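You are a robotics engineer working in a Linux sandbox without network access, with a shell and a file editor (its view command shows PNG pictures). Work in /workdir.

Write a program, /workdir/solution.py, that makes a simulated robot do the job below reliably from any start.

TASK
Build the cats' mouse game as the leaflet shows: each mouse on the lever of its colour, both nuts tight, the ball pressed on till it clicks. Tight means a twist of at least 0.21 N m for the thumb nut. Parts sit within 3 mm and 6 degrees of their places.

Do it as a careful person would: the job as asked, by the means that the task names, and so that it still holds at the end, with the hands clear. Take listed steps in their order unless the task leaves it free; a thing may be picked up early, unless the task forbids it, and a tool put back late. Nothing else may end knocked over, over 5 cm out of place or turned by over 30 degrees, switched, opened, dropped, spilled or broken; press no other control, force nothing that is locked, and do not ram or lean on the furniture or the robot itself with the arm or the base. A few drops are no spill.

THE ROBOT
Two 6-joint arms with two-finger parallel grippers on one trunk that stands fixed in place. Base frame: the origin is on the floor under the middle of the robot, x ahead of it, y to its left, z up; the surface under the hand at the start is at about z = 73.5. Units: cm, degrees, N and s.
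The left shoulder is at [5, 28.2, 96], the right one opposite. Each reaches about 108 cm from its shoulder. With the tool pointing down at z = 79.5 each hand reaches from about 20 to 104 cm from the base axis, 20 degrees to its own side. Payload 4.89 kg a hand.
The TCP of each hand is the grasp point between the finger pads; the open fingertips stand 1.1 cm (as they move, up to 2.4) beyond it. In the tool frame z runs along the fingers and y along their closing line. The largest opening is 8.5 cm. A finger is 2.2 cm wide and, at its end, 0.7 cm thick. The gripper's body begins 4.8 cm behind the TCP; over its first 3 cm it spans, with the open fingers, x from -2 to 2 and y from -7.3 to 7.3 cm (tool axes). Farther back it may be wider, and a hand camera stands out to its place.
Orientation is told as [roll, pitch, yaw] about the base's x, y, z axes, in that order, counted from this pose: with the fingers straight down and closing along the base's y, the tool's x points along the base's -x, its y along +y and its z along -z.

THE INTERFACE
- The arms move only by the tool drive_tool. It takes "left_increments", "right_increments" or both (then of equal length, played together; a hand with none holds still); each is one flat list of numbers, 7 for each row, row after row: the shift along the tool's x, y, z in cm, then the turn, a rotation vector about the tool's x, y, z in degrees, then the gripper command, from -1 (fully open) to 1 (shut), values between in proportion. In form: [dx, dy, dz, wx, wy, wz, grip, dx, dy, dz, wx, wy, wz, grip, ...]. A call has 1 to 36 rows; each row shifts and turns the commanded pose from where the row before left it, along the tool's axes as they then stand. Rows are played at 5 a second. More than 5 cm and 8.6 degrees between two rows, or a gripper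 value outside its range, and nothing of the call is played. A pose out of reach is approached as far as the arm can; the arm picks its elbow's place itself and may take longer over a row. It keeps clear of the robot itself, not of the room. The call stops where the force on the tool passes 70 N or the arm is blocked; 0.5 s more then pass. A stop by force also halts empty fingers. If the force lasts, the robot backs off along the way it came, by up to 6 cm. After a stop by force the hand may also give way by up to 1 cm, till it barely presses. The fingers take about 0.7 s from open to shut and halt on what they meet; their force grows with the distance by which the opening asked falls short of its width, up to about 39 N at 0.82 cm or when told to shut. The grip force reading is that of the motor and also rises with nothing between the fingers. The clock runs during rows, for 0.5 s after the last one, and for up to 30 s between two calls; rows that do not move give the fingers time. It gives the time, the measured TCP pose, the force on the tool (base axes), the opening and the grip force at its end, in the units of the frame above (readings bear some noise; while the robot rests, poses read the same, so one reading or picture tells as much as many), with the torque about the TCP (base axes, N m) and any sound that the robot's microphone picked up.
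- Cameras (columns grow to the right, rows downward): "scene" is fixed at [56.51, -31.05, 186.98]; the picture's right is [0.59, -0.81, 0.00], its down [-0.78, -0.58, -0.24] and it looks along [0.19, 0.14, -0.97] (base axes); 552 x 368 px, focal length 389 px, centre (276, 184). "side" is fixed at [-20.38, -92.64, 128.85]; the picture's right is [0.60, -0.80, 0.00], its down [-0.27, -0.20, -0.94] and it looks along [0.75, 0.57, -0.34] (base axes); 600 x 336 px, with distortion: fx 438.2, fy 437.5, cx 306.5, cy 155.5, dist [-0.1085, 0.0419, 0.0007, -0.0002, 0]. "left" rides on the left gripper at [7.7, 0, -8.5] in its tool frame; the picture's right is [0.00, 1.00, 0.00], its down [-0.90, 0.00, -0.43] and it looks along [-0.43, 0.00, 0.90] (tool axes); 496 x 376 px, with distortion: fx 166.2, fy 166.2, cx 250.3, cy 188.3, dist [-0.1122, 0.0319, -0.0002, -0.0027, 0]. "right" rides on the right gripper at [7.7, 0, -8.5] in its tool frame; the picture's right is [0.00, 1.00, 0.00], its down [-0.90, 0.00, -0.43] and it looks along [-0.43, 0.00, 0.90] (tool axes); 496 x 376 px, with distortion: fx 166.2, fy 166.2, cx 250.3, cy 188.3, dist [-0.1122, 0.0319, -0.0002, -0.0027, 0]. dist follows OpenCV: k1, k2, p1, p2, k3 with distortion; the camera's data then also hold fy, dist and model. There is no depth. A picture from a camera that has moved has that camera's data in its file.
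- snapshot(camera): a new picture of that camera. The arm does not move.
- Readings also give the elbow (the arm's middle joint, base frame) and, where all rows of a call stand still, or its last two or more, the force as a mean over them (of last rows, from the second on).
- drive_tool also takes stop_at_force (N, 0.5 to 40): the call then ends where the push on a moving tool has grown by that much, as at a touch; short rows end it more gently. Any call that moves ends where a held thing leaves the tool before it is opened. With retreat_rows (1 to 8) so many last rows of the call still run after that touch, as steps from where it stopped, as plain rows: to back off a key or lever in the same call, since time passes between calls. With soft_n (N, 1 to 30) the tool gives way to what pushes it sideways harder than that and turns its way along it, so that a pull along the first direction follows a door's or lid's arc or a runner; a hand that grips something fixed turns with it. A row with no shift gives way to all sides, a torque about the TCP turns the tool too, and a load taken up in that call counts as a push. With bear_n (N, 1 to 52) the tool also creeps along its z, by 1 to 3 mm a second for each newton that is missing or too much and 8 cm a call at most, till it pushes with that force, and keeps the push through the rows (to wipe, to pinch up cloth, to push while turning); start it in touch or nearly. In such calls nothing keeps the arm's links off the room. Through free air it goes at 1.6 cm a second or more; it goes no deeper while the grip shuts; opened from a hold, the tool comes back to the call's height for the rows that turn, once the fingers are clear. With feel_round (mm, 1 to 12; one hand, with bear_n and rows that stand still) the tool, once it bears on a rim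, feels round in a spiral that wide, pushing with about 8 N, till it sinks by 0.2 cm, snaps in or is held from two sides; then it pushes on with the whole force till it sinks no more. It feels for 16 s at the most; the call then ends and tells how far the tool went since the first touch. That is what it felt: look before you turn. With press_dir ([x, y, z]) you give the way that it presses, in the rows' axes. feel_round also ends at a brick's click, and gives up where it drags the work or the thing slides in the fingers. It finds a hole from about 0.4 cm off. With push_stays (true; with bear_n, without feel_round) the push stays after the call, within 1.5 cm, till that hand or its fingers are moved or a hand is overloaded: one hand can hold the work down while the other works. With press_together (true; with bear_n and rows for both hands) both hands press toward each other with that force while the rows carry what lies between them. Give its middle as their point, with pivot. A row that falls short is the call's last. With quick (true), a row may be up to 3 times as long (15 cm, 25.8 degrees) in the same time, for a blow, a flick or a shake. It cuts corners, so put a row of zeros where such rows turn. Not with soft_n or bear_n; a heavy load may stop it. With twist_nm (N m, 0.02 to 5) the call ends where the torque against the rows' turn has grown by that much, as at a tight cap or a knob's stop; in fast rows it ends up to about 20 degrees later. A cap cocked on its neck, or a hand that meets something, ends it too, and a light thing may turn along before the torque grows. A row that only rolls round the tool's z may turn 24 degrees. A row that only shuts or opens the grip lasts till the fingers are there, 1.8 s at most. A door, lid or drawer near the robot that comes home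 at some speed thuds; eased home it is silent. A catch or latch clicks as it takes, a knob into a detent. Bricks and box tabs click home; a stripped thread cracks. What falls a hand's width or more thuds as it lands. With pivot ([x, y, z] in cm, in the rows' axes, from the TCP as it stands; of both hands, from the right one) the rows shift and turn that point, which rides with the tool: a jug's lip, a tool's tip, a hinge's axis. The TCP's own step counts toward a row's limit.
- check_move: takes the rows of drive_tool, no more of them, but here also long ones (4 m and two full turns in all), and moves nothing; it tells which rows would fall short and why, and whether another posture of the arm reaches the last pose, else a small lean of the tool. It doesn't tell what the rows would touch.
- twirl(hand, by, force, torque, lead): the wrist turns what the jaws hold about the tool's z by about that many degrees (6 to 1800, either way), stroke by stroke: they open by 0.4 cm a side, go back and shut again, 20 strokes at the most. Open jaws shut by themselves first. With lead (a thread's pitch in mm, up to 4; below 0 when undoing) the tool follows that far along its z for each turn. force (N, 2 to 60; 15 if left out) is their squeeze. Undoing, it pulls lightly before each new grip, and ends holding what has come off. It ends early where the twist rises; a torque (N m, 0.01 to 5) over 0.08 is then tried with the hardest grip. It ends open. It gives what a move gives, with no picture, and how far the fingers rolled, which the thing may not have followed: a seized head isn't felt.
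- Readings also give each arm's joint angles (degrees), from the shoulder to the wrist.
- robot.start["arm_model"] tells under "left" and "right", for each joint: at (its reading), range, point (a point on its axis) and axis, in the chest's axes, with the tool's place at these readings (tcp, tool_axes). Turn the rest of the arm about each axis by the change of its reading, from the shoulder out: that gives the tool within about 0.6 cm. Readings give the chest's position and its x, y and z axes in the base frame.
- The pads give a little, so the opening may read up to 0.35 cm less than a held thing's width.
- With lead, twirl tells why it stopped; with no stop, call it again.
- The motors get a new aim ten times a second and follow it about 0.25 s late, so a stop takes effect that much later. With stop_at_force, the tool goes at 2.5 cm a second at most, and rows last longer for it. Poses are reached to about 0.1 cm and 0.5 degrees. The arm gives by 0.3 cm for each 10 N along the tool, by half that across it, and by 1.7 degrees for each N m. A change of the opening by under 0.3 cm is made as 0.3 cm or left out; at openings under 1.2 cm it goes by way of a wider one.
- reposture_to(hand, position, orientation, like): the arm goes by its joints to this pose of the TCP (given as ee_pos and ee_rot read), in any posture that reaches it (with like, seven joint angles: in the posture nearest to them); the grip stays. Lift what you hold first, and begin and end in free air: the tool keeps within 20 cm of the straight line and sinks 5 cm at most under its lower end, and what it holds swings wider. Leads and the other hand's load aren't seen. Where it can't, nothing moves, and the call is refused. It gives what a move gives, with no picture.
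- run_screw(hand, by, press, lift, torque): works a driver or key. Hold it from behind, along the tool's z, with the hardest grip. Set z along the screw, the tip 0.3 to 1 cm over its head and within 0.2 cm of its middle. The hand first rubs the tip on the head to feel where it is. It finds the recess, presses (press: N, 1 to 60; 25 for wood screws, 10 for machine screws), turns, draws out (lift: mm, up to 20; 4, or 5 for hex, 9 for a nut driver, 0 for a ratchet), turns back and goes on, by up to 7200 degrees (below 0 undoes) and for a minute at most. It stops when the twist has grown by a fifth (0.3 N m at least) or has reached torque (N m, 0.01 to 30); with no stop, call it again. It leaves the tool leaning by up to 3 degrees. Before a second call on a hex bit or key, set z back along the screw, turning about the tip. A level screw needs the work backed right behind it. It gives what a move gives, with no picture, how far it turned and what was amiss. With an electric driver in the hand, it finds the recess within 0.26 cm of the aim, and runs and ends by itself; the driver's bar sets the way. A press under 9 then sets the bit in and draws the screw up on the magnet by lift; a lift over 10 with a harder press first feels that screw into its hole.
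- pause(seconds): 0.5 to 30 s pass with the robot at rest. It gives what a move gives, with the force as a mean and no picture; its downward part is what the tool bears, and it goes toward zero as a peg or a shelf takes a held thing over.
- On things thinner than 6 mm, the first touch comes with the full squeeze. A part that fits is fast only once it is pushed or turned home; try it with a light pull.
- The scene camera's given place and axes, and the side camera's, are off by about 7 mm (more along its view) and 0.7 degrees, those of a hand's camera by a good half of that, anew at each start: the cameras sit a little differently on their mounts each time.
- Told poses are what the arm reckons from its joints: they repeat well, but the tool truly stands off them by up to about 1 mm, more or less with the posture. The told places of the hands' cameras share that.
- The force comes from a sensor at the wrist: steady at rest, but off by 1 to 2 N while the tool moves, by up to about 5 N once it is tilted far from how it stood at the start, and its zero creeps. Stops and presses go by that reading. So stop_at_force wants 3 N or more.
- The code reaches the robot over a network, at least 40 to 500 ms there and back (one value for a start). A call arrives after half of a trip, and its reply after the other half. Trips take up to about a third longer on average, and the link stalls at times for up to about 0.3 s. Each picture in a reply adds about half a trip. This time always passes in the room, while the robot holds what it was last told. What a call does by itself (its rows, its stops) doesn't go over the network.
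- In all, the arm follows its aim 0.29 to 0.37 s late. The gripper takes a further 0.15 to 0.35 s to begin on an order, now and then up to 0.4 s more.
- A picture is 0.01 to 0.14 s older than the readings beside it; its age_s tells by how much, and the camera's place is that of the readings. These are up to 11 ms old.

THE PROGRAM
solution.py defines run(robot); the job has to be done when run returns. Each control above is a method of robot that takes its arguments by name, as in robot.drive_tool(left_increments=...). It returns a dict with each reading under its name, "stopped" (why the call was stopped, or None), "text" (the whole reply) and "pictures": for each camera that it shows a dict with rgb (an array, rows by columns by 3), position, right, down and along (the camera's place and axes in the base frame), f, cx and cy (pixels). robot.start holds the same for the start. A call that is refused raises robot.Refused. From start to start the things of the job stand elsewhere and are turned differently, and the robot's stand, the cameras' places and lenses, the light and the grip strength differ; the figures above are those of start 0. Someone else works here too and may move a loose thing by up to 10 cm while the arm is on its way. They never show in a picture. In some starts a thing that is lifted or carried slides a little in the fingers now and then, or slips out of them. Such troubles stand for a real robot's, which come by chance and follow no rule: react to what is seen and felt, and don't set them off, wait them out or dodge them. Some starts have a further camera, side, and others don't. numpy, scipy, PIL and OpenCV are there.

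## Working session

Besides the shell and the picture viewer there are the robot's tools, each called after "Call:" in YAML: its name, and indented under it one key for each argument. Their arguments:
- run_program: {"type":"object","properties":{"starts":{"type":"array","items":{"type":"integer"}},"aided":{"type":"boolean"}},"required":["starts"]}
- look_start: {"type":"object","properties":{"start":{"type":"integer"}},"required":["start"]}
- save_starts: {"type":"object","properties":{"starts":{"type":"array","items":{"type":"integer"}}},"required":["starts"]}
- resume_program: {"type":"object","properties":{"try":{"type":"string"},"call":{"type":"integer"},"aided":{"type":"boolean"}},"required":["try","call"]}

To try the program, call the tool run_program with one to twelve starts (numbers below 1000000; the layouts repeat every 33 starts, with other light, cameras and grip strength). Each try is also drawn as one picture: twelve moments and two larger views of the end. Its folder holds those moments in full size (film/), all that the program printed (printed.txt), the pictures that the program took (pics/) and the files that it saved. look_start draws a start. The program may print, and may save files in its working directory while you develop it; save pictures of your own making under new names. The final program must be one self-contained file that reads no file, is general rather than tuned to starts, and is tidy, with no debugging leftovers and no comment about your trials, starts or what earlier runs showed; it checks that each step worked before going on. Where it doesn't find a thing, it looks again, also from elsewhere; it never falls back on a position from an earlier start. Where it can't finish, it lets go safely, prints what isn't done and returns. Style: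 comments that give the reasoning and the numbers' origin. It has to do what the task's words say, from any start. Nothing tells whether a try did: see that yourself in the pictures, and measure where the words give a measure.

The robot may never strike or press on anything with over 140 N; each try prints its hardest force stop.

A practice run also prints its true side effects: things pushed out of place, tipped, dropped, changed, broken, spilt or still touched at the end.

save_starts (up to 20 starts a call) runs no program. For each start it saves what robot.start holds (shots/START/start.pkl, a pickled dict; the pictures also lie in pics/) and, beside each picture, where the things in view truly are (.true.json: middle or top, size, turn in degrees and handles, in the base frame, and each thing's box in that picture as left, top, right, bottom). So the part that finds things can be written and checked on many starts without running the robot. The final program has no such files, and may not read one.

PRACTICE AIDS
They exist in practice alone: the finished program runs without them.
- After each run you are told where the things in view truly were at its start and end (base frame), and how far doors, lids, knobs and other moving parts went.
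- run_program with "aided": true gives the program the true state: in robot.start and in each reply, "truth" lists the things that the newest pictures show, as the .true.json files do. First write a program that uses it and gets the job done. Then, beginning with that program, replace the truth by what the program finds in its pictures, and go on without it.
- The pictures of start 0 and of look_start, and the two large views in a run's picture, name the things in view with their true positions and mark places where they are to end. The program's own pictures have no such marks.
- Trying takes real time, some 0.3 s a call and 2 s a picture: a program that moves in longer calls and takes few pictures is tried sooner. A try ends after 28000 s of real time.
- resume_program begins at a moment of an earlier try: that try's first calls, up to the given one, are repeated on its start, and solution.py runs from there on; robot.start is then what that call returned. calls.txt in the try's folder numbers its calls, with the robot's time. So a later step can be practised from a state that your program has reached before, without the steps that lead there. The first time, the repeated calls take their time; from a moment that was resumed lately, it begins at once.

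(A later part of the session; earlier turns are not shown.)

```bash
cd /workdir; cat src/30_vision.py src/40_find.py
```

```text
# ----------------------------------------------------------------------------------------------
# Vision: shapes are laid on the edges in the hand cameras' pictures.
# ----------------------------------------------------------------------------------------------

# The camera in the tool frame, as the robot tells it (mean of its readings).
MOUNT = pose((7.674, 0, -8.425), turn(Y, -25.48) @ turn(Z, 90))


class Camera:
    """A hand's camera. It sits about 4 mm and 0.4 degrees off the told mount; error holds that."""

    def __init__(self):
        self.error, self.woods = np.zeros(6), []

    @property
    def mount(self):
        return MOUNT @ pose(self.error[:3], Rotation.from_rotvec(self.error[3:], True).as_matrix())


class View:
    """One picture of a hand camera, with the tool's pose and opening at that time."""

    def __init__(self, picture, camera, opening):
        self.camera, self.opening = camera, opening
        axes = np.array([picture["right"], picture["down"], picture["along"]], float).T
        told = pose(picture["position"], Rotation.from_matrix(axes).as_matrix())
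        self.tool = told @ inv(MOUNT)
        self.error = np.zeros(6)  # the arm's own error at this pose
        self.focal = np.array([picture["f"], picture.get("fy", picture["f"])])
        self.centre = np.array([picture["cx"], picture["cy"]])
        self.dist = np.array(picture.get("dist", np.zeros(5)), float)
        self.rgb = np.asarray(picture["rgb"])
        self.size = np.array(self.rgb.shape[1::-1])
        # Brightness and two colour differences. Colour counts for more: shadows have none.
        mix = np.array([[0.33, 0.33, 0.33], [1.1, -1.1, 0], [0.4, 0.4, -0.8]], np.float32)
        self.tones = cv2.transform(self.rgb.astype(np.float32), mix)
        self.clear = np.ones(self.rgb.shape[:2], np.float32)  # where the hand is not in the way
        for corners in gripper(opening).corners:
            hull = cv2.convexHull(self.pixels(apply(inv(MOUNT), corners)).astype(np.int32))
            cv2.fillConvexPoly(self.clear, hull, 0)
        self.clear = cv2.erode(self.clear, np.ones((9, 9)), borderValue=0)
        # Most of the work area is bare wood: it tells the exposure and the camera's colour cast.
        logs = cv2.transform(np.log(self.rgb.astype(np.float32) + 8),
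                             np.array([[1, -1, 0], [0, 1, -1], [1 / 3] * 3], np.float32))
        spots = self.project(np.mgrid[66:101, -55:56, 74:75].reshape(3, -1).T)
        spots = spots[sample(self.clear, spots) > 0.5]
        if len(spots) > 100 or not camera.woods:
            camera.woods.append(np.median(sample(logs, spots), axis=0))
        wood = camera.woods[-1]
        self.colours = logs - np.r_[np.median(camera.woods, axis=0)[:2], wood[2]].astype(np.float32)

    @property
    def true_tool(self):
        return shifted(turned(self.tool, self.error[3:], self.tool[:3, 3]), self.error[:3])

    @property
    def eye(self):
        return self.true_tool @ self.camera.mount

    def pixels(self, local):
        """Pixels of points given in the camera's frame."""
        k1, k2, p1, p2, k3 = self.dist
        flat = np.clip(local[..., :2] / np.maximum(local[..., 2:], 0.5), -3, 3)
        x, y = flat[..., 0], flat[..., 1]
        r2 = x * x + y * y
        gain = 1 + r2 * (k1 + r2 * (k2 + r2 * k3))
        bent = np.stack([x * gain + 2 * p1 * x * y + p2 * (r2 + 2 * x * x),
                         y * gain + p1 * (r2 + 2 * y * y) + 2 * p2 * x * y], -1)
        return bent * self.focal + self.centre

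    def project(self, points):
        return self.pixels(apply(inv(self.eye), points))

    def rays(self, pixels):
        K = np.array([[self.focal[0], 0, self.centre[0]], [0, self.focal[1], self.centre[1]],
                      [0, 0, 1]])
        flat = cv2.undistortPointsIter(np.reshape(pixels, (-1, 1, 2)).astype(float), K, self.dist,
                                       None, None, (3, 30, 1e-6)).reshape(-1, 2)
        return unit(np.c_[flat, np.ones(len(flat))]) @ self.eye[:3, :3].T

    def inside(self, pixels, margin=4):
        return np.all((pixels > margin) & (pixels < self.size - 1 - margin), axis=-1)


def sample(image, pixels):
    flat = np.asarray(pixels, np.float32).reshape(-1, 2)
    rows = np.pad(flat, ((0, -len(flat) % 256), (0, 0))).reshape(-1, 256, 2)
    if not len(rows):
        return np.zeros(pixels.shape[:-1] + image.shape[2:], np.float32)
    values = cv2.remap(image, rows, None, cv2.INTER_LINEAR, borderMode=cv2.BORDER_REPLICATE)
    return values.reshape(-1, *image.shape[2:])[:len(flat)].reshape(
        pixels.shape[:-1] + image.shape[2:])


def hidden(points, eye, shape, T, grow):
    """Which points the shape at pose T, grown by so much, hides from the eye."""
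    points, eye = apply(inv(T), points), apply(inv(T), eye)
    sight = eye - points
    length = np.maximum(np.sum(sight * sight, 1), 1e-9)
    result = np.zeros(len(points), bool)
    for planes, middle, radius in shape.solids:
        nearest = np.clip(np.sum((middle - points) * sight, 1) / length, 0, 1)
        miss = points + nearest[:, None] * sight - middle
        k = np.flatnonzero((np.sum(miss * miss, 1) < (radius + max(grow, 0)) ** 2) & ~result)
        if len(k):
            height = points[k] @ planes[:, :3].T + planes[:, 3] - grow
            rate = sight[k] @ planes[:, :3].T + 1e-12
            cut = -height / rate
            enter = np.maximum(np.where(rate < 0, cut, 0).max(1), 0)
            result[k] = enter < np.minimum(np.where(rate > 0, cut, 1).min(1), 1)
    return result


class Body:
    """A shape at a pose: in the base frame, or in the tool frame while `held`.

    slack is how far off the pose may be: along x, y, z (cm), then about them (degrees).
    """

    def __init__(self, shape, T, slack=(1, 1, 1, 10, 10, 10), held=False, part=None):
        self.shape, self.T, self.slack, self.held = shape, T, np.array(slack, float), held
        self.part = part  # the part that this is a trial of
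        self.support, self.seen, self.doubt = 0.0, 0, self.slack

    def pose_in(self, view):
        return view.true_tool @ self.T if self.held else self.T


def outline(body, view, others):
    """The body's edge points that the view can see: rows of point and tangent (in the body's
    frame), weight, and 1 or -1 where the body's colour ends on the tangent's one or other side."""
    T = body.pose_in(view)
    eye = view.eye[:3, 3]
    own_eye = apply(inv(T), eye)
    edges, skin = body.shape.edges, body.shape.skin
    sight = unit(own_eye - edges[:, :3])
    first, second = np.sum(edges[:, 6:9] * sight, 1), np.sum(edges[:, 9:12] * sight, 1)
    outward = np.sign(np.sum(np.cross(edges[:, 3:6], sight) * (edges[:, 6:9] + edges[:, 9:12]), 1))
    rim = np.minimum(first, second) < 0
    rows = np.c_[edges[:, :6], edges[:, 12], outward * rim * edges[:, 13]]
    # A face seen almost edge on merges with its neighbour, so its inner edge is left out.
    rows = rows[(np.maximum(first, second) > 0.02) & (rim | (np.minimum(first, second) > 0.12))
                & (edges[:, 12] > 0) & (np.abs(np.sum(edges[:, 3:6] * sight, 1)) < 0.96)]
    sight = unit(own_eye - skin[:, :3])
    grazing = (np.abs(np.sum(skin[:, 3:6] * sight, 1)) < 0.05) & (skin[:, 6] > 0)
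    skin, sight = skin[grazing], sight[grazing]
    rows = np.r_[rows, np.c_[skin[:, :3], unit(np.cross(sight, skin[:, 3:6])), skin[:, 6:8]]]
    points = apply(T, rows[:, :3])
    local = apply(inv(view.eye), points)
    keep = view.inside(view.pixels(local)) & (local[:, 2] > 2)
    rows, points = rows[keep], points[keep]
    covers = [(body.shape, T, -0.04), (gripper(view.opening), view.true_tool, 0.1)]
    covers += [(o.shape, o.pose_in(view), 0.05) for o in others if o is not body]
    for cover in covers:
        keep = ~hidden(points, eye, *cover)
        rows, points = rows[keep], points[keep]
    return rows


class Trace:
    """The edges that one view shows along the normals of one body's outline."""

    def __init__(self, body, view, rows, reach):
        self.body, self.view, self.rows = body, view, rows
        T = body.pose_in(view)
        points, tangents = apply(T, rows[:, :3]), rows[:, 3:6] @ T[:3, :3].T
        self.pixels = view.project(points)
        along = (view.project(points + 0.01 * tangents) - self.pixels) * 100
        # Points closer together than two pixels tell the same thing twice.
        self.weight = rows[:, 6] * np.minimum(np.linalg.norm(along, axis=1) * Shape.STEP / 2, 1)
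        along = unit(along)
        self.normal = np.c_[-along[:, 1], along[:, 0]]
        offsets = np.arange(-reach - 1, reach + 1.01, 0.5)
        line = self.pixels[:, None] + offsets[:, None] * self.normal[:, None]
        profile = sum(sample(view.tones, line + s * along[:, None]) for s in (-1.2, 0, 1.2)) / 3
        slope = np.linalg.norm(profile[:, 3:] - profile[:, :-3], axis=2) / 1.5
        left, mid, right = slope[:, :-2], slope[:, 1:-1], slope[:, 2:]
        peaks = np.where((mid > left) & (mid >= right), mid, 0)
        best = np.argsort(-peaks, axis=1)[:, :4]
        left, mid, right, peak = (np.take_along_axis(a, best, 1) for a in (left, mid, right, peaks))
        fine = 0.5 * (left - right) / np.minimum(left - 2 * mid + right, -1e-6)
        self.offsets = offsets[best] + 1.25 + 0.5 * np.clip(fine, -1, 1)
        # Grain alone gives slopes of 1 to 2 levels a pixel. Of two edges the stronger is likelier.
        self.strength = peak ** 4 / (peak ** 4 + 2.5 ** 4) * np.sqrt(peak / (peak[:, :1] + 1e-6))

    def residuals(self, blur):
        """How far each point is from its edge (px), its weight, and the derivative by the point."""
        points = apply(self.body.pose_in(self.view), self.rows[:, :3])
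        moved = self.view.project(points[:, None] + np.r_[np.zeros((1, 3)), np.eye(3) * 1e-3])
        across = np.sum((moved - self.pixels[:, None]) * self.normal[:, None], 2)
        gaps = self.offsets - across[:, :1]
        likely = self.strength * np.exp(-0.5 * (gaps / blur) ** 2)
        total = likely.sum(1) + 1e-12
        self.match = likely.max(1)
        return (np.sum(likely * gaps, 1) / total, self.weight * total / (total + 0.15), points,
                (across[:, 1:] - across[:, :1]) * 1e3)


# How far a told pose may be off from picture to picture, and a camera from its told mount.
ARM_SLACK = np.array([0.03, 0.03, 0.03, 0.06, 0.06, 0.06])
MOUNT_SLACK = np.array([0.35, 0.35, 0.7, 0.4, 0.4, 0.4])


def fit(bodies, views, others=(), blurs=(3, 1.5, 0.8), cameras=()):
    """Lays the bodies on the views' edges by robust least squares, from coarse to fine.

    `others` only hide things. The views' errors are fitted along, and those of `cameras`.
    Leaves in each body the share of its outline that met an edge and the doubt that remains.
    """
    unknowns = [*bodies, *views, *cameras]
    column = {id(u): np.arange(6) + 6 * k for k, u in enumerate(unknowns)}
    slack = np.concatenate([b.slack for b in bodies] + [ARM_SLACK] * len(views)
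                           + [MOUNT_SLACK] * len(cameras))
    gone = np.concatenate([np.zeros(6 * len(bodies))] + [u.error for u in (*views, *cameras)])
    scene = [*bodies, *(o for o in others if not any(o is b for b in bodies))]

    def motion(points, slope, about, axes=np.eye(3)):
        return np.c_[slope @ axes, np.radians(np.cross(points - about, slope)) @ axes]

    for blur in blurs:
        traces = [Trace(b, v, outline(b, v, scene), np.ceil(2 * blur + 1))
                  for b in bodies for v in views]
        traces = [t for t in traces if len(t.rows) > 3]
        for _ in range(4):
            normal, pull = np.diag(slack ** -2.0), -gone / slack ** 2
            for trace in traces:
                body, view = trace.body, trace.view
                gap, weight, points, slope = trace.residuals(blur)
                frame = view.true_tool[:3, :3] if body.held else np.eye(3)
                blocks = {id(body): motion(points, slope, body.pose_in(view)[:3, 3], frame)}
                if not body.held:
                    blocks[id(view)] = -motion(points, slope, view.true_tool[:3, 3])
                if id(view.camera) in column:
                    blocks[id(view.camera)] = -motion(points, slope, view.eye[:3, 3],
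                                                      view.eye[:3, :3])
                k = np.concatenate([column[key] for key in blocks])
                J = np.hstack(list(blocks.values()))
                weighted = J.T * weight / max(blur, 0.8) ** 2
                normal[np.ix_(k, k)] += weighted @ J
                pull[k] += weighted @ gap
            step = np.linalg.solve(normal, pull)
            gone += step
            for body in bodies:
                s = step[column[id(body)]]
                body.T = shifted(turned(body.T, s[3:], body.T[:3, 3]), s[:3])
            for thing in (*views, *cameras):
                thing.error = gone[column[id(thing)]]
    doubt = np.sqrt(np.diag(np.linalg.inv(normal)))
    for body in bodies:
        own = [t for t in traces if t.body is body]
        body.seen = sum(t.weight.sum() for t in own)
        body.support = sum(t.weight @ t.match for t in own) / max(body.seen, 1e-6)
        body.doubt = doubt[column[id(body)]]
    return traces
# ----------------------------------------------------------------------------------------------
# Finding things: a look from straight above proposes places, and the fit in space decides.
# ----------------------------------------------------------------------------------------------

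CELL = 0.25  # of the pictures from above


def likeness(colours, name):
    """1 for the named colour, falling to 0. Strong colours fade and deepen with the light."""
    wanted = np.array(COLOURS[name], np.float32)
    strength = np.linalg.norm(wanted[:2])
    off, way = colours - wanted, wanted[:2] / strength
    along = (off[..., 0] * way[0] + off[..., 1] * way[1]) / (0.04 + 0.35 * strength)
    across = (off[..., 0] * way[1] - off[..., 1] * way[0]) / (0.05 + 0.17 * strength)
    return np.exp(-0.5 * (along ** 2 + across ** 2 + (off[..., 2] / (0.25 + 0.5 * strength)) ** 2))


def grain(image, faint):
    """The edges of an image as vectors of twice their angle, so that either sign counts alike;
    of length 1 where they are much steeper than `faint`."""
    image = image.reshape(*image.shape[:2], -1)
    a, b = np.gradient(image, axis=(0, 1))
    aa, bb, ab = np.sum(a * a, 2), np.sum(b * b, 2), np.sum(a * b, 2)
    return np.dstack([aa - bb, 2 * ab]) / (aa + bb + faint ** 2)[..., None]


class Overhead:
    """Several views blended into one from above. Only what lies at the given height is sharp."""

    def __init__(self, views, low, high):
        self.views, self.low, self.layers = views, np.array(low, float), {}
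        self.grid = np.moveaxis(np.mgrid[low[0]:high[0]:CELL, low[1]:high[1]:CELL, 0:1], 0, -1)[:, :, 0]

    def layer(self, height):
        height = round(height * 2.5) / 2.5
        if height not in self.layers:
            points = (self.grid + height * Z).astype(np.float32)
            total, weights = np.zeros(points.shape, np.float32), np.full(points.shape[:2], 1e-6)
            for view in self.views:
                eye = view.eye[:3, 3]
                near = slice(*np.searchsorted(points[0, :, 1], (eye[1] - 40, eye[1] + 40)))
                pixels = view.project(points[:, near])
                sight = np.linalg.norm(points[:, near] - eye, axis=2)
                weight = sample(view.clear, pixels) * view.inside(pixels) * (30 / sight) ** 6
                total[:, near] += weight[..., None] * sample(view.colours, pixels)
                weights[:, near] += weight
            colours = (total / weights[..., None]).astype(np.float32)
            edges = grain(cv2.GaussianBlur(colours, (0, 0), 0.7) * np.float32((1.5, 1.5, 1)), 0.025)
            self.layers[height] = colours, cv2.GaussianBlur(edges, (0, 0), 0.8)
        return self.layers[height]


def stencil(shape, T):
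    """A shape seen from above, around its origin: its area, the border outside that, its edges."""
    half = int(np.abs(apply(T, shape.cloud)[:, :2]).max() / CELL) + 7
    area = np.zeros((2 * half + 1,) * 2, np.uint8)

    def fill(points, value):
        corners = np.round((apply(T, points)[:, 1::-1] / CELL + half) * 16).astype(np.int32)
        cv2.fillConvexPoly(area, cv2.convexHull(corners), value, cv2.LINE_AA, 4)

    for corners in shape.corners:
        fill(corners, 255)
    for at, radius, side in shape.holes:
        if side * T[2, 2] > 0.9:
            fill(at + radius * ring(16), 0)
    area = cv2.GaussianBlur(area.astype(np.float32) / 255, (0, 0), 0.7)
    inner = area ** 3
    border = cv2.dilate(area, np.ones((7, 7))) * (1 - area) ** 3
    edges = grain(area, 0.2)
    return inner / inner.sum(), border / border.sum(), edges / np.linalg.norm(edges, axis=2).sum()


def correlate(image, kernel):
    return cv2.filter2D(image, -1, kernel.astype(np.float32), borderType=cv2.BORDER_CONSTANT)


def proposals(kind, colour, overhead, floors):
    """Poses at which the view from above looks like such a part, the likeliest first."""
    found = []
    for number, (rest, level) in enumerate(kind.rests):
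        turns = np.arange(0, 180 if len(kind.same) in (4, 48) else 360, 5 if kind.size > 5 else 15)
        best = np.zeros(overhead.grid.shape[:2] + (3,), np.float32)
        tints = [likeness(overhead.layer(floor + level)[0], colour) for floor in floors]
        for yaw in [0] if kind.round and number == 0 else turns:
            inner, border, edges = stencil(kind.shape, pose(rot=turn(Z, yaw)) @ rest)
            for floor, tint in zip(floors, tints):
                seen = overhead.layer(floor + level)[1]
                sharp = sum(correlate(seen[..., k], edges[..., k]) for k in (0, 1))
                score = np.maximum(sharp + 0.1, 0) * np.maximum(
                    correlate(tint, inner - 0.5 * border), 0)
                better = score > best[..., 0]
                best[better, 0], best[better, 1], best[better, 2] = score[better], yaw, floor
        score = best[..., 0]
        for i, j in np.argwhere((score == cv2.dilate(score, np.ones((9, 9)))) & (score > 0.01)):
            _, yaw, floor = best[i, j]
            # The outlines of a lever and of the base hardly tell one end from the other.
            for flip in (0, 180) if kind.size > 5 and len(kind.same) == 1 else (0,):
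                found.append((score[i, j],
                              pose(overhead.grid[i, j] + floor * Z, turn(Z, yaw + flip)) @ rest))
    return sorted(found, key=lambda entry: -entry[0])


def colour_share(body, colour, views, others):
    """How much of the body's visible bulk has the colour."""
    points = body.shape.cloud[::len(body.shape.cloud) // 150 + 1]
    points = points + 0.25 * unit(points.mean(0) - points)
    shares = []
    for view in views:
        spots, eye = apply(body.pose_in(view), points), view.eye[:3, 3]
        for other in others:
            spots = spots[~hidden(spots, eye, other.shape, other.pose_in(view), 0)]
        pixels = view.project(spots)
        shares += [*likeness(sample(view.colours, pixels[sample(view.clear, pixels) > 0.5]), colour)]
    return np.mean(shares) if shares else 0.0


def best_views(views, point, count):
    """The nearest views that show the point."""
    showing = [v for v in views if sample(v.clear, v.project(point)) > 0.5]
    return sorted(showing, key=lambda v: np.linalg.norm(v.eye[:3, 3] - point))[:count]


def facing(mouse, views):
    """The pose of a fitted mouse, spun about its own axis so that its eyes and ears fit too."""
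    spins = np.array([pose(rot=turn(Z, a)) for a in range(-180, 180)])
    score = np.zeros(len(spins))
    for view in views:
        T, eye = mouse.pose_in(view), view.eye[:3, 3]
        scale = view.focal[0] / np.linalg.norm(T[:3, 3] - eye)  # pixels to the cm
        off = view.colours[..., :2] - COLOURS["ear"][:2]
        pink, dark = np.exp(-np.sum(off * off, 2) / 0.125), 0.5 - view.colours[..., 2] / 5
        # Each counts by how it stands out from a patch some times its size, against what a sure
        # find gives: where one is due in plain sight but is missing, that speaks against the spin.
        for marks, image, patch, sure in (EARS, pink, 1.6, 0.4), (EYES, dark, 0.8, 0.05):
            image = np.clip(255 * image, 0, 255).astype(np.uint8)
            around = cv2.medianBlur(image, int(patch * scale) // 2 * 2 + 1)
            points = np.vstack([apply(T @ S, marks) for S in spins])
            found = sample((image.astype(np.float32) - around) / 255 / sure, view.project(points))
            seen = ~(hidden(points, eye, mouse.shape, T, -0.05)
                     | hidden(points, eye, gripper(view.opening), view.true_tool, 0.1))
            score += np.reshape(seen * (np.clip(found, 0, 2) - 0.2), (len(spins), -1)).mean(1)
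    mouse.score = gaussian_filter1d(score, 2, mode="wrap")  # DBG
    return mouse.T @ spins[np.argmax(gaussian_filter1d(score, 2, mode="wrap"))]


def pointing(ball, views, others):
    """The pose of a fitted ball, turned so that its collar fits too. The sphere fits at any turn,
    so here only the collar's edges count; with too few of them, the pose stays."""
    collar, best = ball_shape(weight=0), (4.0, ball.T)
    for R in (LEVEL, *(S @ KINDS["ball"].rests[1][0][:3, :3] for S in SPINS)):
        body = Body(collar, pose(ball.T[:3, 3], R), (0.1, 0.1, 0.1, 4, 4, 5))
        fit([body], views, others, (2, 1))
        best = max(best, ((body.support - 0.45) * body.seen, body.T), key=lambda entry: entry[0])
    return best[1]
```

```bash
cd /workdir; cat src/45_scene.py src/50_arm.py
```

```text
# ----------------------------------------------------------------------------------------------
# The scene: what is where.
# ----------------------------------------------------------------------------------------------

TABLE = 73.5  # as the task gives it
BOARD = TABLE + 0.9  # the top of the loose board that the game lies on
# The board's edge is rounded, so it shows a little under the top. The table's front edge and its
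# half width are told from the board's middle.
BOARD_SIZE = (17.4, 45.0)
BOARD_SHAPE = Shape().box((-17.4, 17.4), (-45, 45), (-0.9, -0.13), foot=0)
TABLE_FRONT, TABLE_SIDE = -23.35, 67.8

FLAT = (0.8, 0.8, 0.03, 0.1, 0.1, 4)  # the slack of a thing that is known to lie flat
LOOSE = (0.8, 0.8, 0.6, 8, 8, 8)  # and of one that may lean


class Part(Body):
    def __init__(self, sort, colour):
        super().__init__(KINDS[sort].shape, None)
        self.sort, self.kind, self.colour = sort, KINDS[sort], colour
        self.name = f"{colour} {sort}"
        self.on_base = None  # its pose on the base, once it is built in
        self.merit, self.flat = 0.0, sort == "base"  # how well it was seen; whether it lies flat

    @property
    def centre(self):
        return apply(self.T, self.kind.middle)

    @property
    def lean(self):
        """The angle between its own upright and the room's."""
        return min(angle((self.T @ S)[:3, 2], Z) for S in self.kind.same[[0, 1 % len(self.kind.same), -1]])


def depth_in(points, body):
    """How deep the points lie inside the body; below 0 outside."""
    points = apply(inv(body.T), points)
    return np.max([-(points @ planes[:, :3].T + planes[:, 3]).max(1)
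                   for planes, _, _ in body.shape.solids], axis=0)


class Scene:
    def __init__(self):
        self.board, self.base = Body(BOARD_SHAPE, None, FLAT), Part("base", "beech")
        # Big and plain ones come first: what they explain is not mistaken for a smaller part.
        self.parts = [Part(*entry) for entry in [
            ("lid", "cheese"), ("keeper", "brown"), ("wall", "white"),
            *(("lever", colour) for colour in LANES), *[("drum", "teal")] * 2,
            *[("drum", "beige")] * 2, *[("block", "white")] * 2, ("ball", "pink"),
            *(("mouse", colour) for colour in LANES), *[("nut", "brass")] * 2]]

    def bodies(self, *but, near=None, radius=30):
        """The things whose places are known."""
        known = [b for b in (self.base, *self.parts) if b not in but and b.T is not None]
        return [b for b in known if near is None or b.held
                or np.linalg.norm(b.T[:2, 3] - near[:2]) < radius + b.kind.size]

    def move_base(self, T):
        self.base.T = T
        for part in self.parts:
            if part.on_base is not None:
                part.T = T @ part.on_base

    def floor(self, points):
        """The height of the board or the table under the points; 0 beside the table."""
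        x, y, _ = np.moveaxis(apply(inv(self.board.T), points), -1, 0)
        return np.select([(abs(x) < BOARD_SIZE[0]) & (abs(y) < BOARD_SIZE[1]),
                          (x > TABLE_FRONT) & (abs(y) < TABLE_SIDE)], [BOARD, TABLE], 0)

    def at_back(self, points):
        """Whether points lie behind the board, where the leaflet and the basket stand."""
        x, y, _ = np.moveaxis(apply(inv(self.board.T), points), -1, 0)
        return (x > BOARD_SIZE[0] + 2) & (y > -33)

    def at_cabinet(self, points):
        """Whether points lie by the tall cabinet, whose side is some 15 from the table's left end."""
        x, y, _ = np.moveaxis(apply(inv(self.board.T), points), -1, 0)
        return (x > TABLE_FRONT - 4) & (y > TABLE_SIDE + 10)

    def over_base(self, point, margin=0):
        return all(abs(apply(inv(self.base.T), point)[:2]) < np.add((10, 18), margin))

    def judge(self, part, T, views, slack=LOOSE, blurs=(3, 1.5, 0.9)):
        """Fits the part from pose T on; returns the fitted body and how well it is borne out."""
        body = Body(part.shape, T, slack)
        others = self.bodies(part, near=T[:3, 3], radius=12)
        if not views:
            return body, 0.0
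        fit([body], views, others, blurs)
        if part.kind.round:  # its outline says nothing of its spin
            body.T = pose(body.T[:3, 3], swing(T[:3, 2], body.T[:3, 2]) @ T[:3, :3])
        fill = colour_share(body, part.colour, views, others)
        body.fill = fill  # DBG
        return body, body.support * min(fill / 0.5, 1) * min(body.seen / 12, 1)

    def find(self, part, overhead, least=0.3, floors=(TABLE, BOARD)):
        """Looks for a part in a view from above, and sets its pose if it is there."""
        guesses = [] if part.T is None else [part.T]
        scores = []
        for score, T in proposals(part.kind, part.colour, overhead, floors):
            points = apply(T, part.shape.cloud[::5])
            if self.at_back(T[:3, 3]) or any(np.mean(depth_in(points, b) > -0.3) > 0.2
                                             for b in self.bodies(part, near=T[:3, 3], radius=5) if not b.held):
                continue
            if len(scores) == 8 or score < 0.5 * max(scores, default=0):
                break
            scores.append(score)
            guesses.append(T)
        fits = [self.judge(part, T, best_views(overhead.views, apply(T, part.kind.middle), 4))
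                for T in guesses]
        body, part.merit = max(fits, key=lambda entry: entry[1], default=(None, 0))
        part.log = [(0, *f) for f in fits]  # DBG
        if part.merit < least:
            return False
        part.T = body.T
        views = best_views(overhead.views, part.centre, 4)
        if part.sort == "ball":
            T = pointing(part, views, self.bodies(part, near=part.centre, radius=12))
            body, part.merit = self.judge(part, T, views)
            part.T = body.T
        part.flat = self.settle(part, views)
        return True

    def find_near(self, part, views):
        """Looks where the part was, then as far around as someone may have moved it."""
        floors = [TABLE, BOARD]
        if self.over_base(part.centre, 4):
            floors += [BOARD + z for z in (PLATE, 2.8, 4.2, 5.9, 8.1)]  # it may lie on the game
        for radius, least in (4, 0.6), (15, 0.45):
            reach = radius + part.kind.size
            if self.find(part, Overhead(views, part.centre[:2] - reach, part.centre[:2] + reach),
                         least, floors):
                return True
        part.T = None
        return False

    def settle(self, part, views):
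        """If the part rests flat on the board or the table, that fixes its height and tilt."""
        floor = self.floor(apply(part.T, part.shape.cloud)).max()
        for rest, _ in part.kind.rests:
            up = (part.T @ part.kind.same)[:, :3, :3] @ rest[2, :3]
            if part.kind.round:  # it may have rolled
                axis = part.T[:3, 2] * (np.sign(part.T[2, 2]) if len(part.kind.same) == 48 else 1)
                across = unit(Z - axis * axis[2])
                up = [axis * rest[2, 2] + across * np.sqrt(max(1 - rest[2, 2] ** 2, 0))]
            R = swing(max(up, key=lambda v: v[2]), Z) @ part.T[:3, :3]
            T = pose(part.centre - R @ part.kind.middle, R)
            T[2, 3] = floor - (part.shape.cloud @ R[2]).min()
            points = apply(T, part.shape.cloud)
            gaps = (points - apply(part.T, part.shape.cloud))[:, 2]
            # With no neighbour or edge to lean on it must lie flat, whatever shadows suggest.
            free = np.ptp(self.floor(points)) == 0 and all(
                depth_in(points, b).max() < -0.3
                for b in self.bodies(part, near=T[:3, 3], radius=13) if not b.held)
            if np.abs(gaps).max() < (0.7 if free else 0.45) and apart(T, part.T)[1] < 6 + 4 * free:
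                flat, merit = self.judge(part, T, views, FLAT, (1.5, 0.9))
                if merit > (0.7 if free else 0.9) * part.merit:
                    part.T = flat.T
                    return True
        return False

    def find_base(self, views):
        """Finds the board and the base, and with them how the cameras sit on the hands."""
        overhead = Overhead(views, (56, -90), (122, 76))

        def middle(axis, edges):
            """Where the long straight edges across this axis match their known spacing."""
            lines = [np.roll(overhead.layer(z)[1][..., 0].mean(1 - axis) * (1 - 2 * axis),
                             -round(offset / CELL)) for offset, z in edges]
            return overhead.low[axis] + CELL * np.argmax(gaussian_filter1d(sum(lines), 1.5))

        x, y = BOARD_SIZE
        self.board.T = pose((
            middle(0, [(TABLE_FRONT, TABLE), (-x, BOARD), (x, BOARD)]),
            middle(1, [(-TABLE_SIDE, TABLE), (-y, BOARD), (y, BOARD), (TABLE_SIDE, TABLE)]), BOARD))
        guesses = [T for _, T in proposals(self.base.kind, self.base.colour, overhead, [BOARD])
                   if self.floor(T[:3, 3]) == BOARD]
        fits = [self.judge(self.base, T, best_views(views, T[:3, 3], 3), FLAT)[0]
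                for T in guesses[:8]]
        if not fits:
            return False
        self.base.T = max(fits, key=lambda body: body.support * min(body.seen / 300, 1)).T
        self.calibrate(views)
        fit([self.board], views, [self.base])
        return min(self.base.support, self.board.support) > 0.5

    def calibrate(self, views):
        """Fits how the cameras sit on the hands: only then do views from all sides agree."""
        near = [v for v in views if abs(v.eye[1, 3] - self.base.T[1, 3]) < 34]
        self.base.T = pose((*self.base.T[:2, 3], BOARD), turn(Z, heading(self.base.T)))
        self.base.slack = np.array((1, 1, 0.003, 0.02, 0.02, 4))
        fit([self.base], near, (), (4, 2.5, 1.5, 1), dict.fromkeys(v.camera for v in near))

    def find_parts(self, views):
        middle = self.board.T[:2, 3]
        overhead = Overhead(views, middle - (29, TABLE_SIDE), middle + (30, TABLE_SIDE))
        for part in self.parts:
            if part.T is None:
                self.find(part, overhead)

    def find_again(self, views):
        """Forgets the loose parts that are no longer seen in their places, and seeks them."""
        self.find_base_near(views)
        for part in self.bodies(self.base):
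            if part.on_base is None and not part.held and self.judge(
                    part, part.T, best_views(views, part.centre, 4))[1] < 0.45:
                part.T = None
        self.find_parts(views)

    def find_base_near(self, views):
        """Follows the base where it was nudged, or finds it as far off as it may have been put."""
        before = self.base.T

        def tried(T):
            self.move_base(T)
            body = Body(self.base.shape, T, FLAT)
            fit([body], best_views(views, T[:3, 3], 4), self.bodies(self.base), (6, 3, 1.5, 0.8))
            return body.support * min(body.seen / 100, 1), body.T

        fits = [tried(before)]
        if fits[0][0] < 0.62:
            overhead = Overhead(views, before[:2, 3] - 32, before[:2, 3] + 32)
            fits += [tried(T) for T in [
                T for _, T in proposals(self.base.kind, self.base.colour, overhead, [BOARD])
                if apart(T, before)[0] < 14 and apart(T, before)[1] < 70][:5]]
        support, T = max(fits, key=lambda entry: entry[0])
        log("base", T[:3, 3], round(heading(T), 2), np.array([f[0] for f in fits]))  # DBG
        self.move_base(pose((*T[:2, 3], BOARD), turn(Z, heading(T))) if support > 0.5 else before)
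        return support > 0.5
# ----------------------------------------------------------------------------------------------
# The arms.
# ----------------------------------------------------------------------------------------------

DOWN = np.diag([-1.0, 1.0, -1.0])  # the tool at roll, pitch and yaw 0
OPEN = 8.5
STRETCH = 0.992  # the elbow is still bent by 15 degrees


def tool_pose(at, angles=(0, 0, 0)):
    return pose(at, Rotation.from_euler("xyz", angles, degrees=True).as_matrix() @ DOWN)


def angles_of(T):
    return Rotation.from_matrix(T[:3, :3] @ DOWN).as_euler("xyz", degrees=True)


def line(A, B, step, angle_step=8.4):
    """Poses from A (left out) to B. Roll, pitch and yaw change evenly, so the wrist never goes
    round the back, where its joint ends."""
    a, b = angles_of(A), angles_of(B)
    roll, pitch, yaw = abs(b - a)
    count = int(max(np.linalg.norm(B[:3, 3] - A[:3, 3]) / step,
                    np.hypot(roll + yaw, pitch) / angle_step)) + 1
    return [tool_pose(A[:3, 3] + s * (B[:3, 3] - A[:3, 3]), a + s * (b - a))
            for s in np.arange(1, count + 1) / count]


class Arm:
    """One arm: where its links go, how it is driven, and its camera."""

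    # Link lengths from arm_model: upper arm, forearm, sideways step, wrist link, wrist to TCP.
    UPPER, FORE, SIDE, WRIST, HAND = 42.5, 39.2, 13.3, 10.0, 24.2

    def __init__(self, robot, name):
        self.robot, self.name, self.side = robot, name, 1 if name == "left" else -1
        self.reply, self.camera = robot.start, Camera()
        self.shoulder = (np.array(robot.start["chest position"]) + np.array(
            robot.start["arm_model"][name]["point"][0]) @ np.array(robot.start["chest axes"]))
        self.aim, self.asked = self.tool, OPEN  # the commanded pose and opening

    def read(self, key):
        return np.array(self.reply[f"{self.name}_{key}"], float)

    @property
    def tool(self):
        return tool_pose(self.read("ee_pos"), self.read("ee_rot"))

    @property
    def opening(self):
        return float(self.read("width"))

    def posture(self, T):
        """For tool poses: the stretch of the arm (1 is straight), the last joint's angle, and
        the points that its wrist and forearm run through."""
        along = T[..., :3, 2]
        wrist = T[..., :3, 3] - self.HAND * along
        x, y, _ = np.moveaxis(wrist - self.shoulder, -1, 0)
        bearing = np.arctan2(y, x) + self.side * np.arcsin(np.minimum(self.SIDE / np.hypot(x, y), 1))
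        across = np.stack([-np.sin(bearing), np.cos(bearing), 0 * bearing], -1)
        link = unit(np.cross(along, across))
        bend = wrist - self.WRIST * link
        end = bend + self.side * self.SIDE * across
        roll = np.degrees(np.arctan2(-np.sum(link * T[..., :3, 1], -1),
                                     -np.sum(link * T[..., :3, 0], -1)))
        stretch = np.linalg.norm(end - self.shoulder, axis=-1) / (self.UPPER + self.FORE)
        return stretch, roll, [wrist, bend, (bend + end) / 2, end,
                               *(end + k * unit(self.shoulder - end) for k in (8, 16, 24))]

    def within_reach(self, T):
        """T, drawn in toward the shoulder if it is too far out."""
        for _ in range(3):
            excess = max(self.posture(T)[0] - STRETCH, 0) * (self.UPPER + self.FORE)
            T = shifted(T, excess * unit((self.shoulder - T[:3, 3]) * (1, 1, 0)))
        return T

    def rows(self, path):
        rows, last = [], self.aim
        for T in path:
            step = inv(last) @ T
            rows += [*step[:3, 3], *rotvec(step[:3, :3]), 1 - 2 * self.asked / OPEN]
            last = T
        return [float(value) for value in rows]

    def note(self, reply, goal):
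        """Keeps the commanded pose: by reckoning, which has no noise, unless the tool is elsewhere."""
        self.reply = reply
        distance, turning = apart(goal, self.tool)
        self.aim = self.tool if reply["stopped"] or distance > 0.15 or turning > 0.6 else goal

    def play(self, path, **options):
        """Drives through the poses; returns why it was stopped, or None."""
        for first in range(0, len(path), 36):
            piece = path[first:first + 36]
            self.note(self.robot.drive_tool(**{f"{self.name}_increments": self.rows(piece)},
                                            **options), piece[-1])
            if self.reply["stopped"]:
                break
        return self.reply["stopped"]

    def go(self, *goals, step=4.0, **options):
        path = [self.aim]
        for goal in goals:
            path += line(path[-1], goal, step)
        return self.play(path[1:], **options)

    def grip(self, opening):
        self.asked = float(np.clip(opening, 0, OPEN))
        self.play([self.aim] * 2)
        return self.opening

    def look(self):
        picture = self.robot.snapshot(camera=self.name)["pictures"][self.name]
        return View(picture, self.camera, self.opening)
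```

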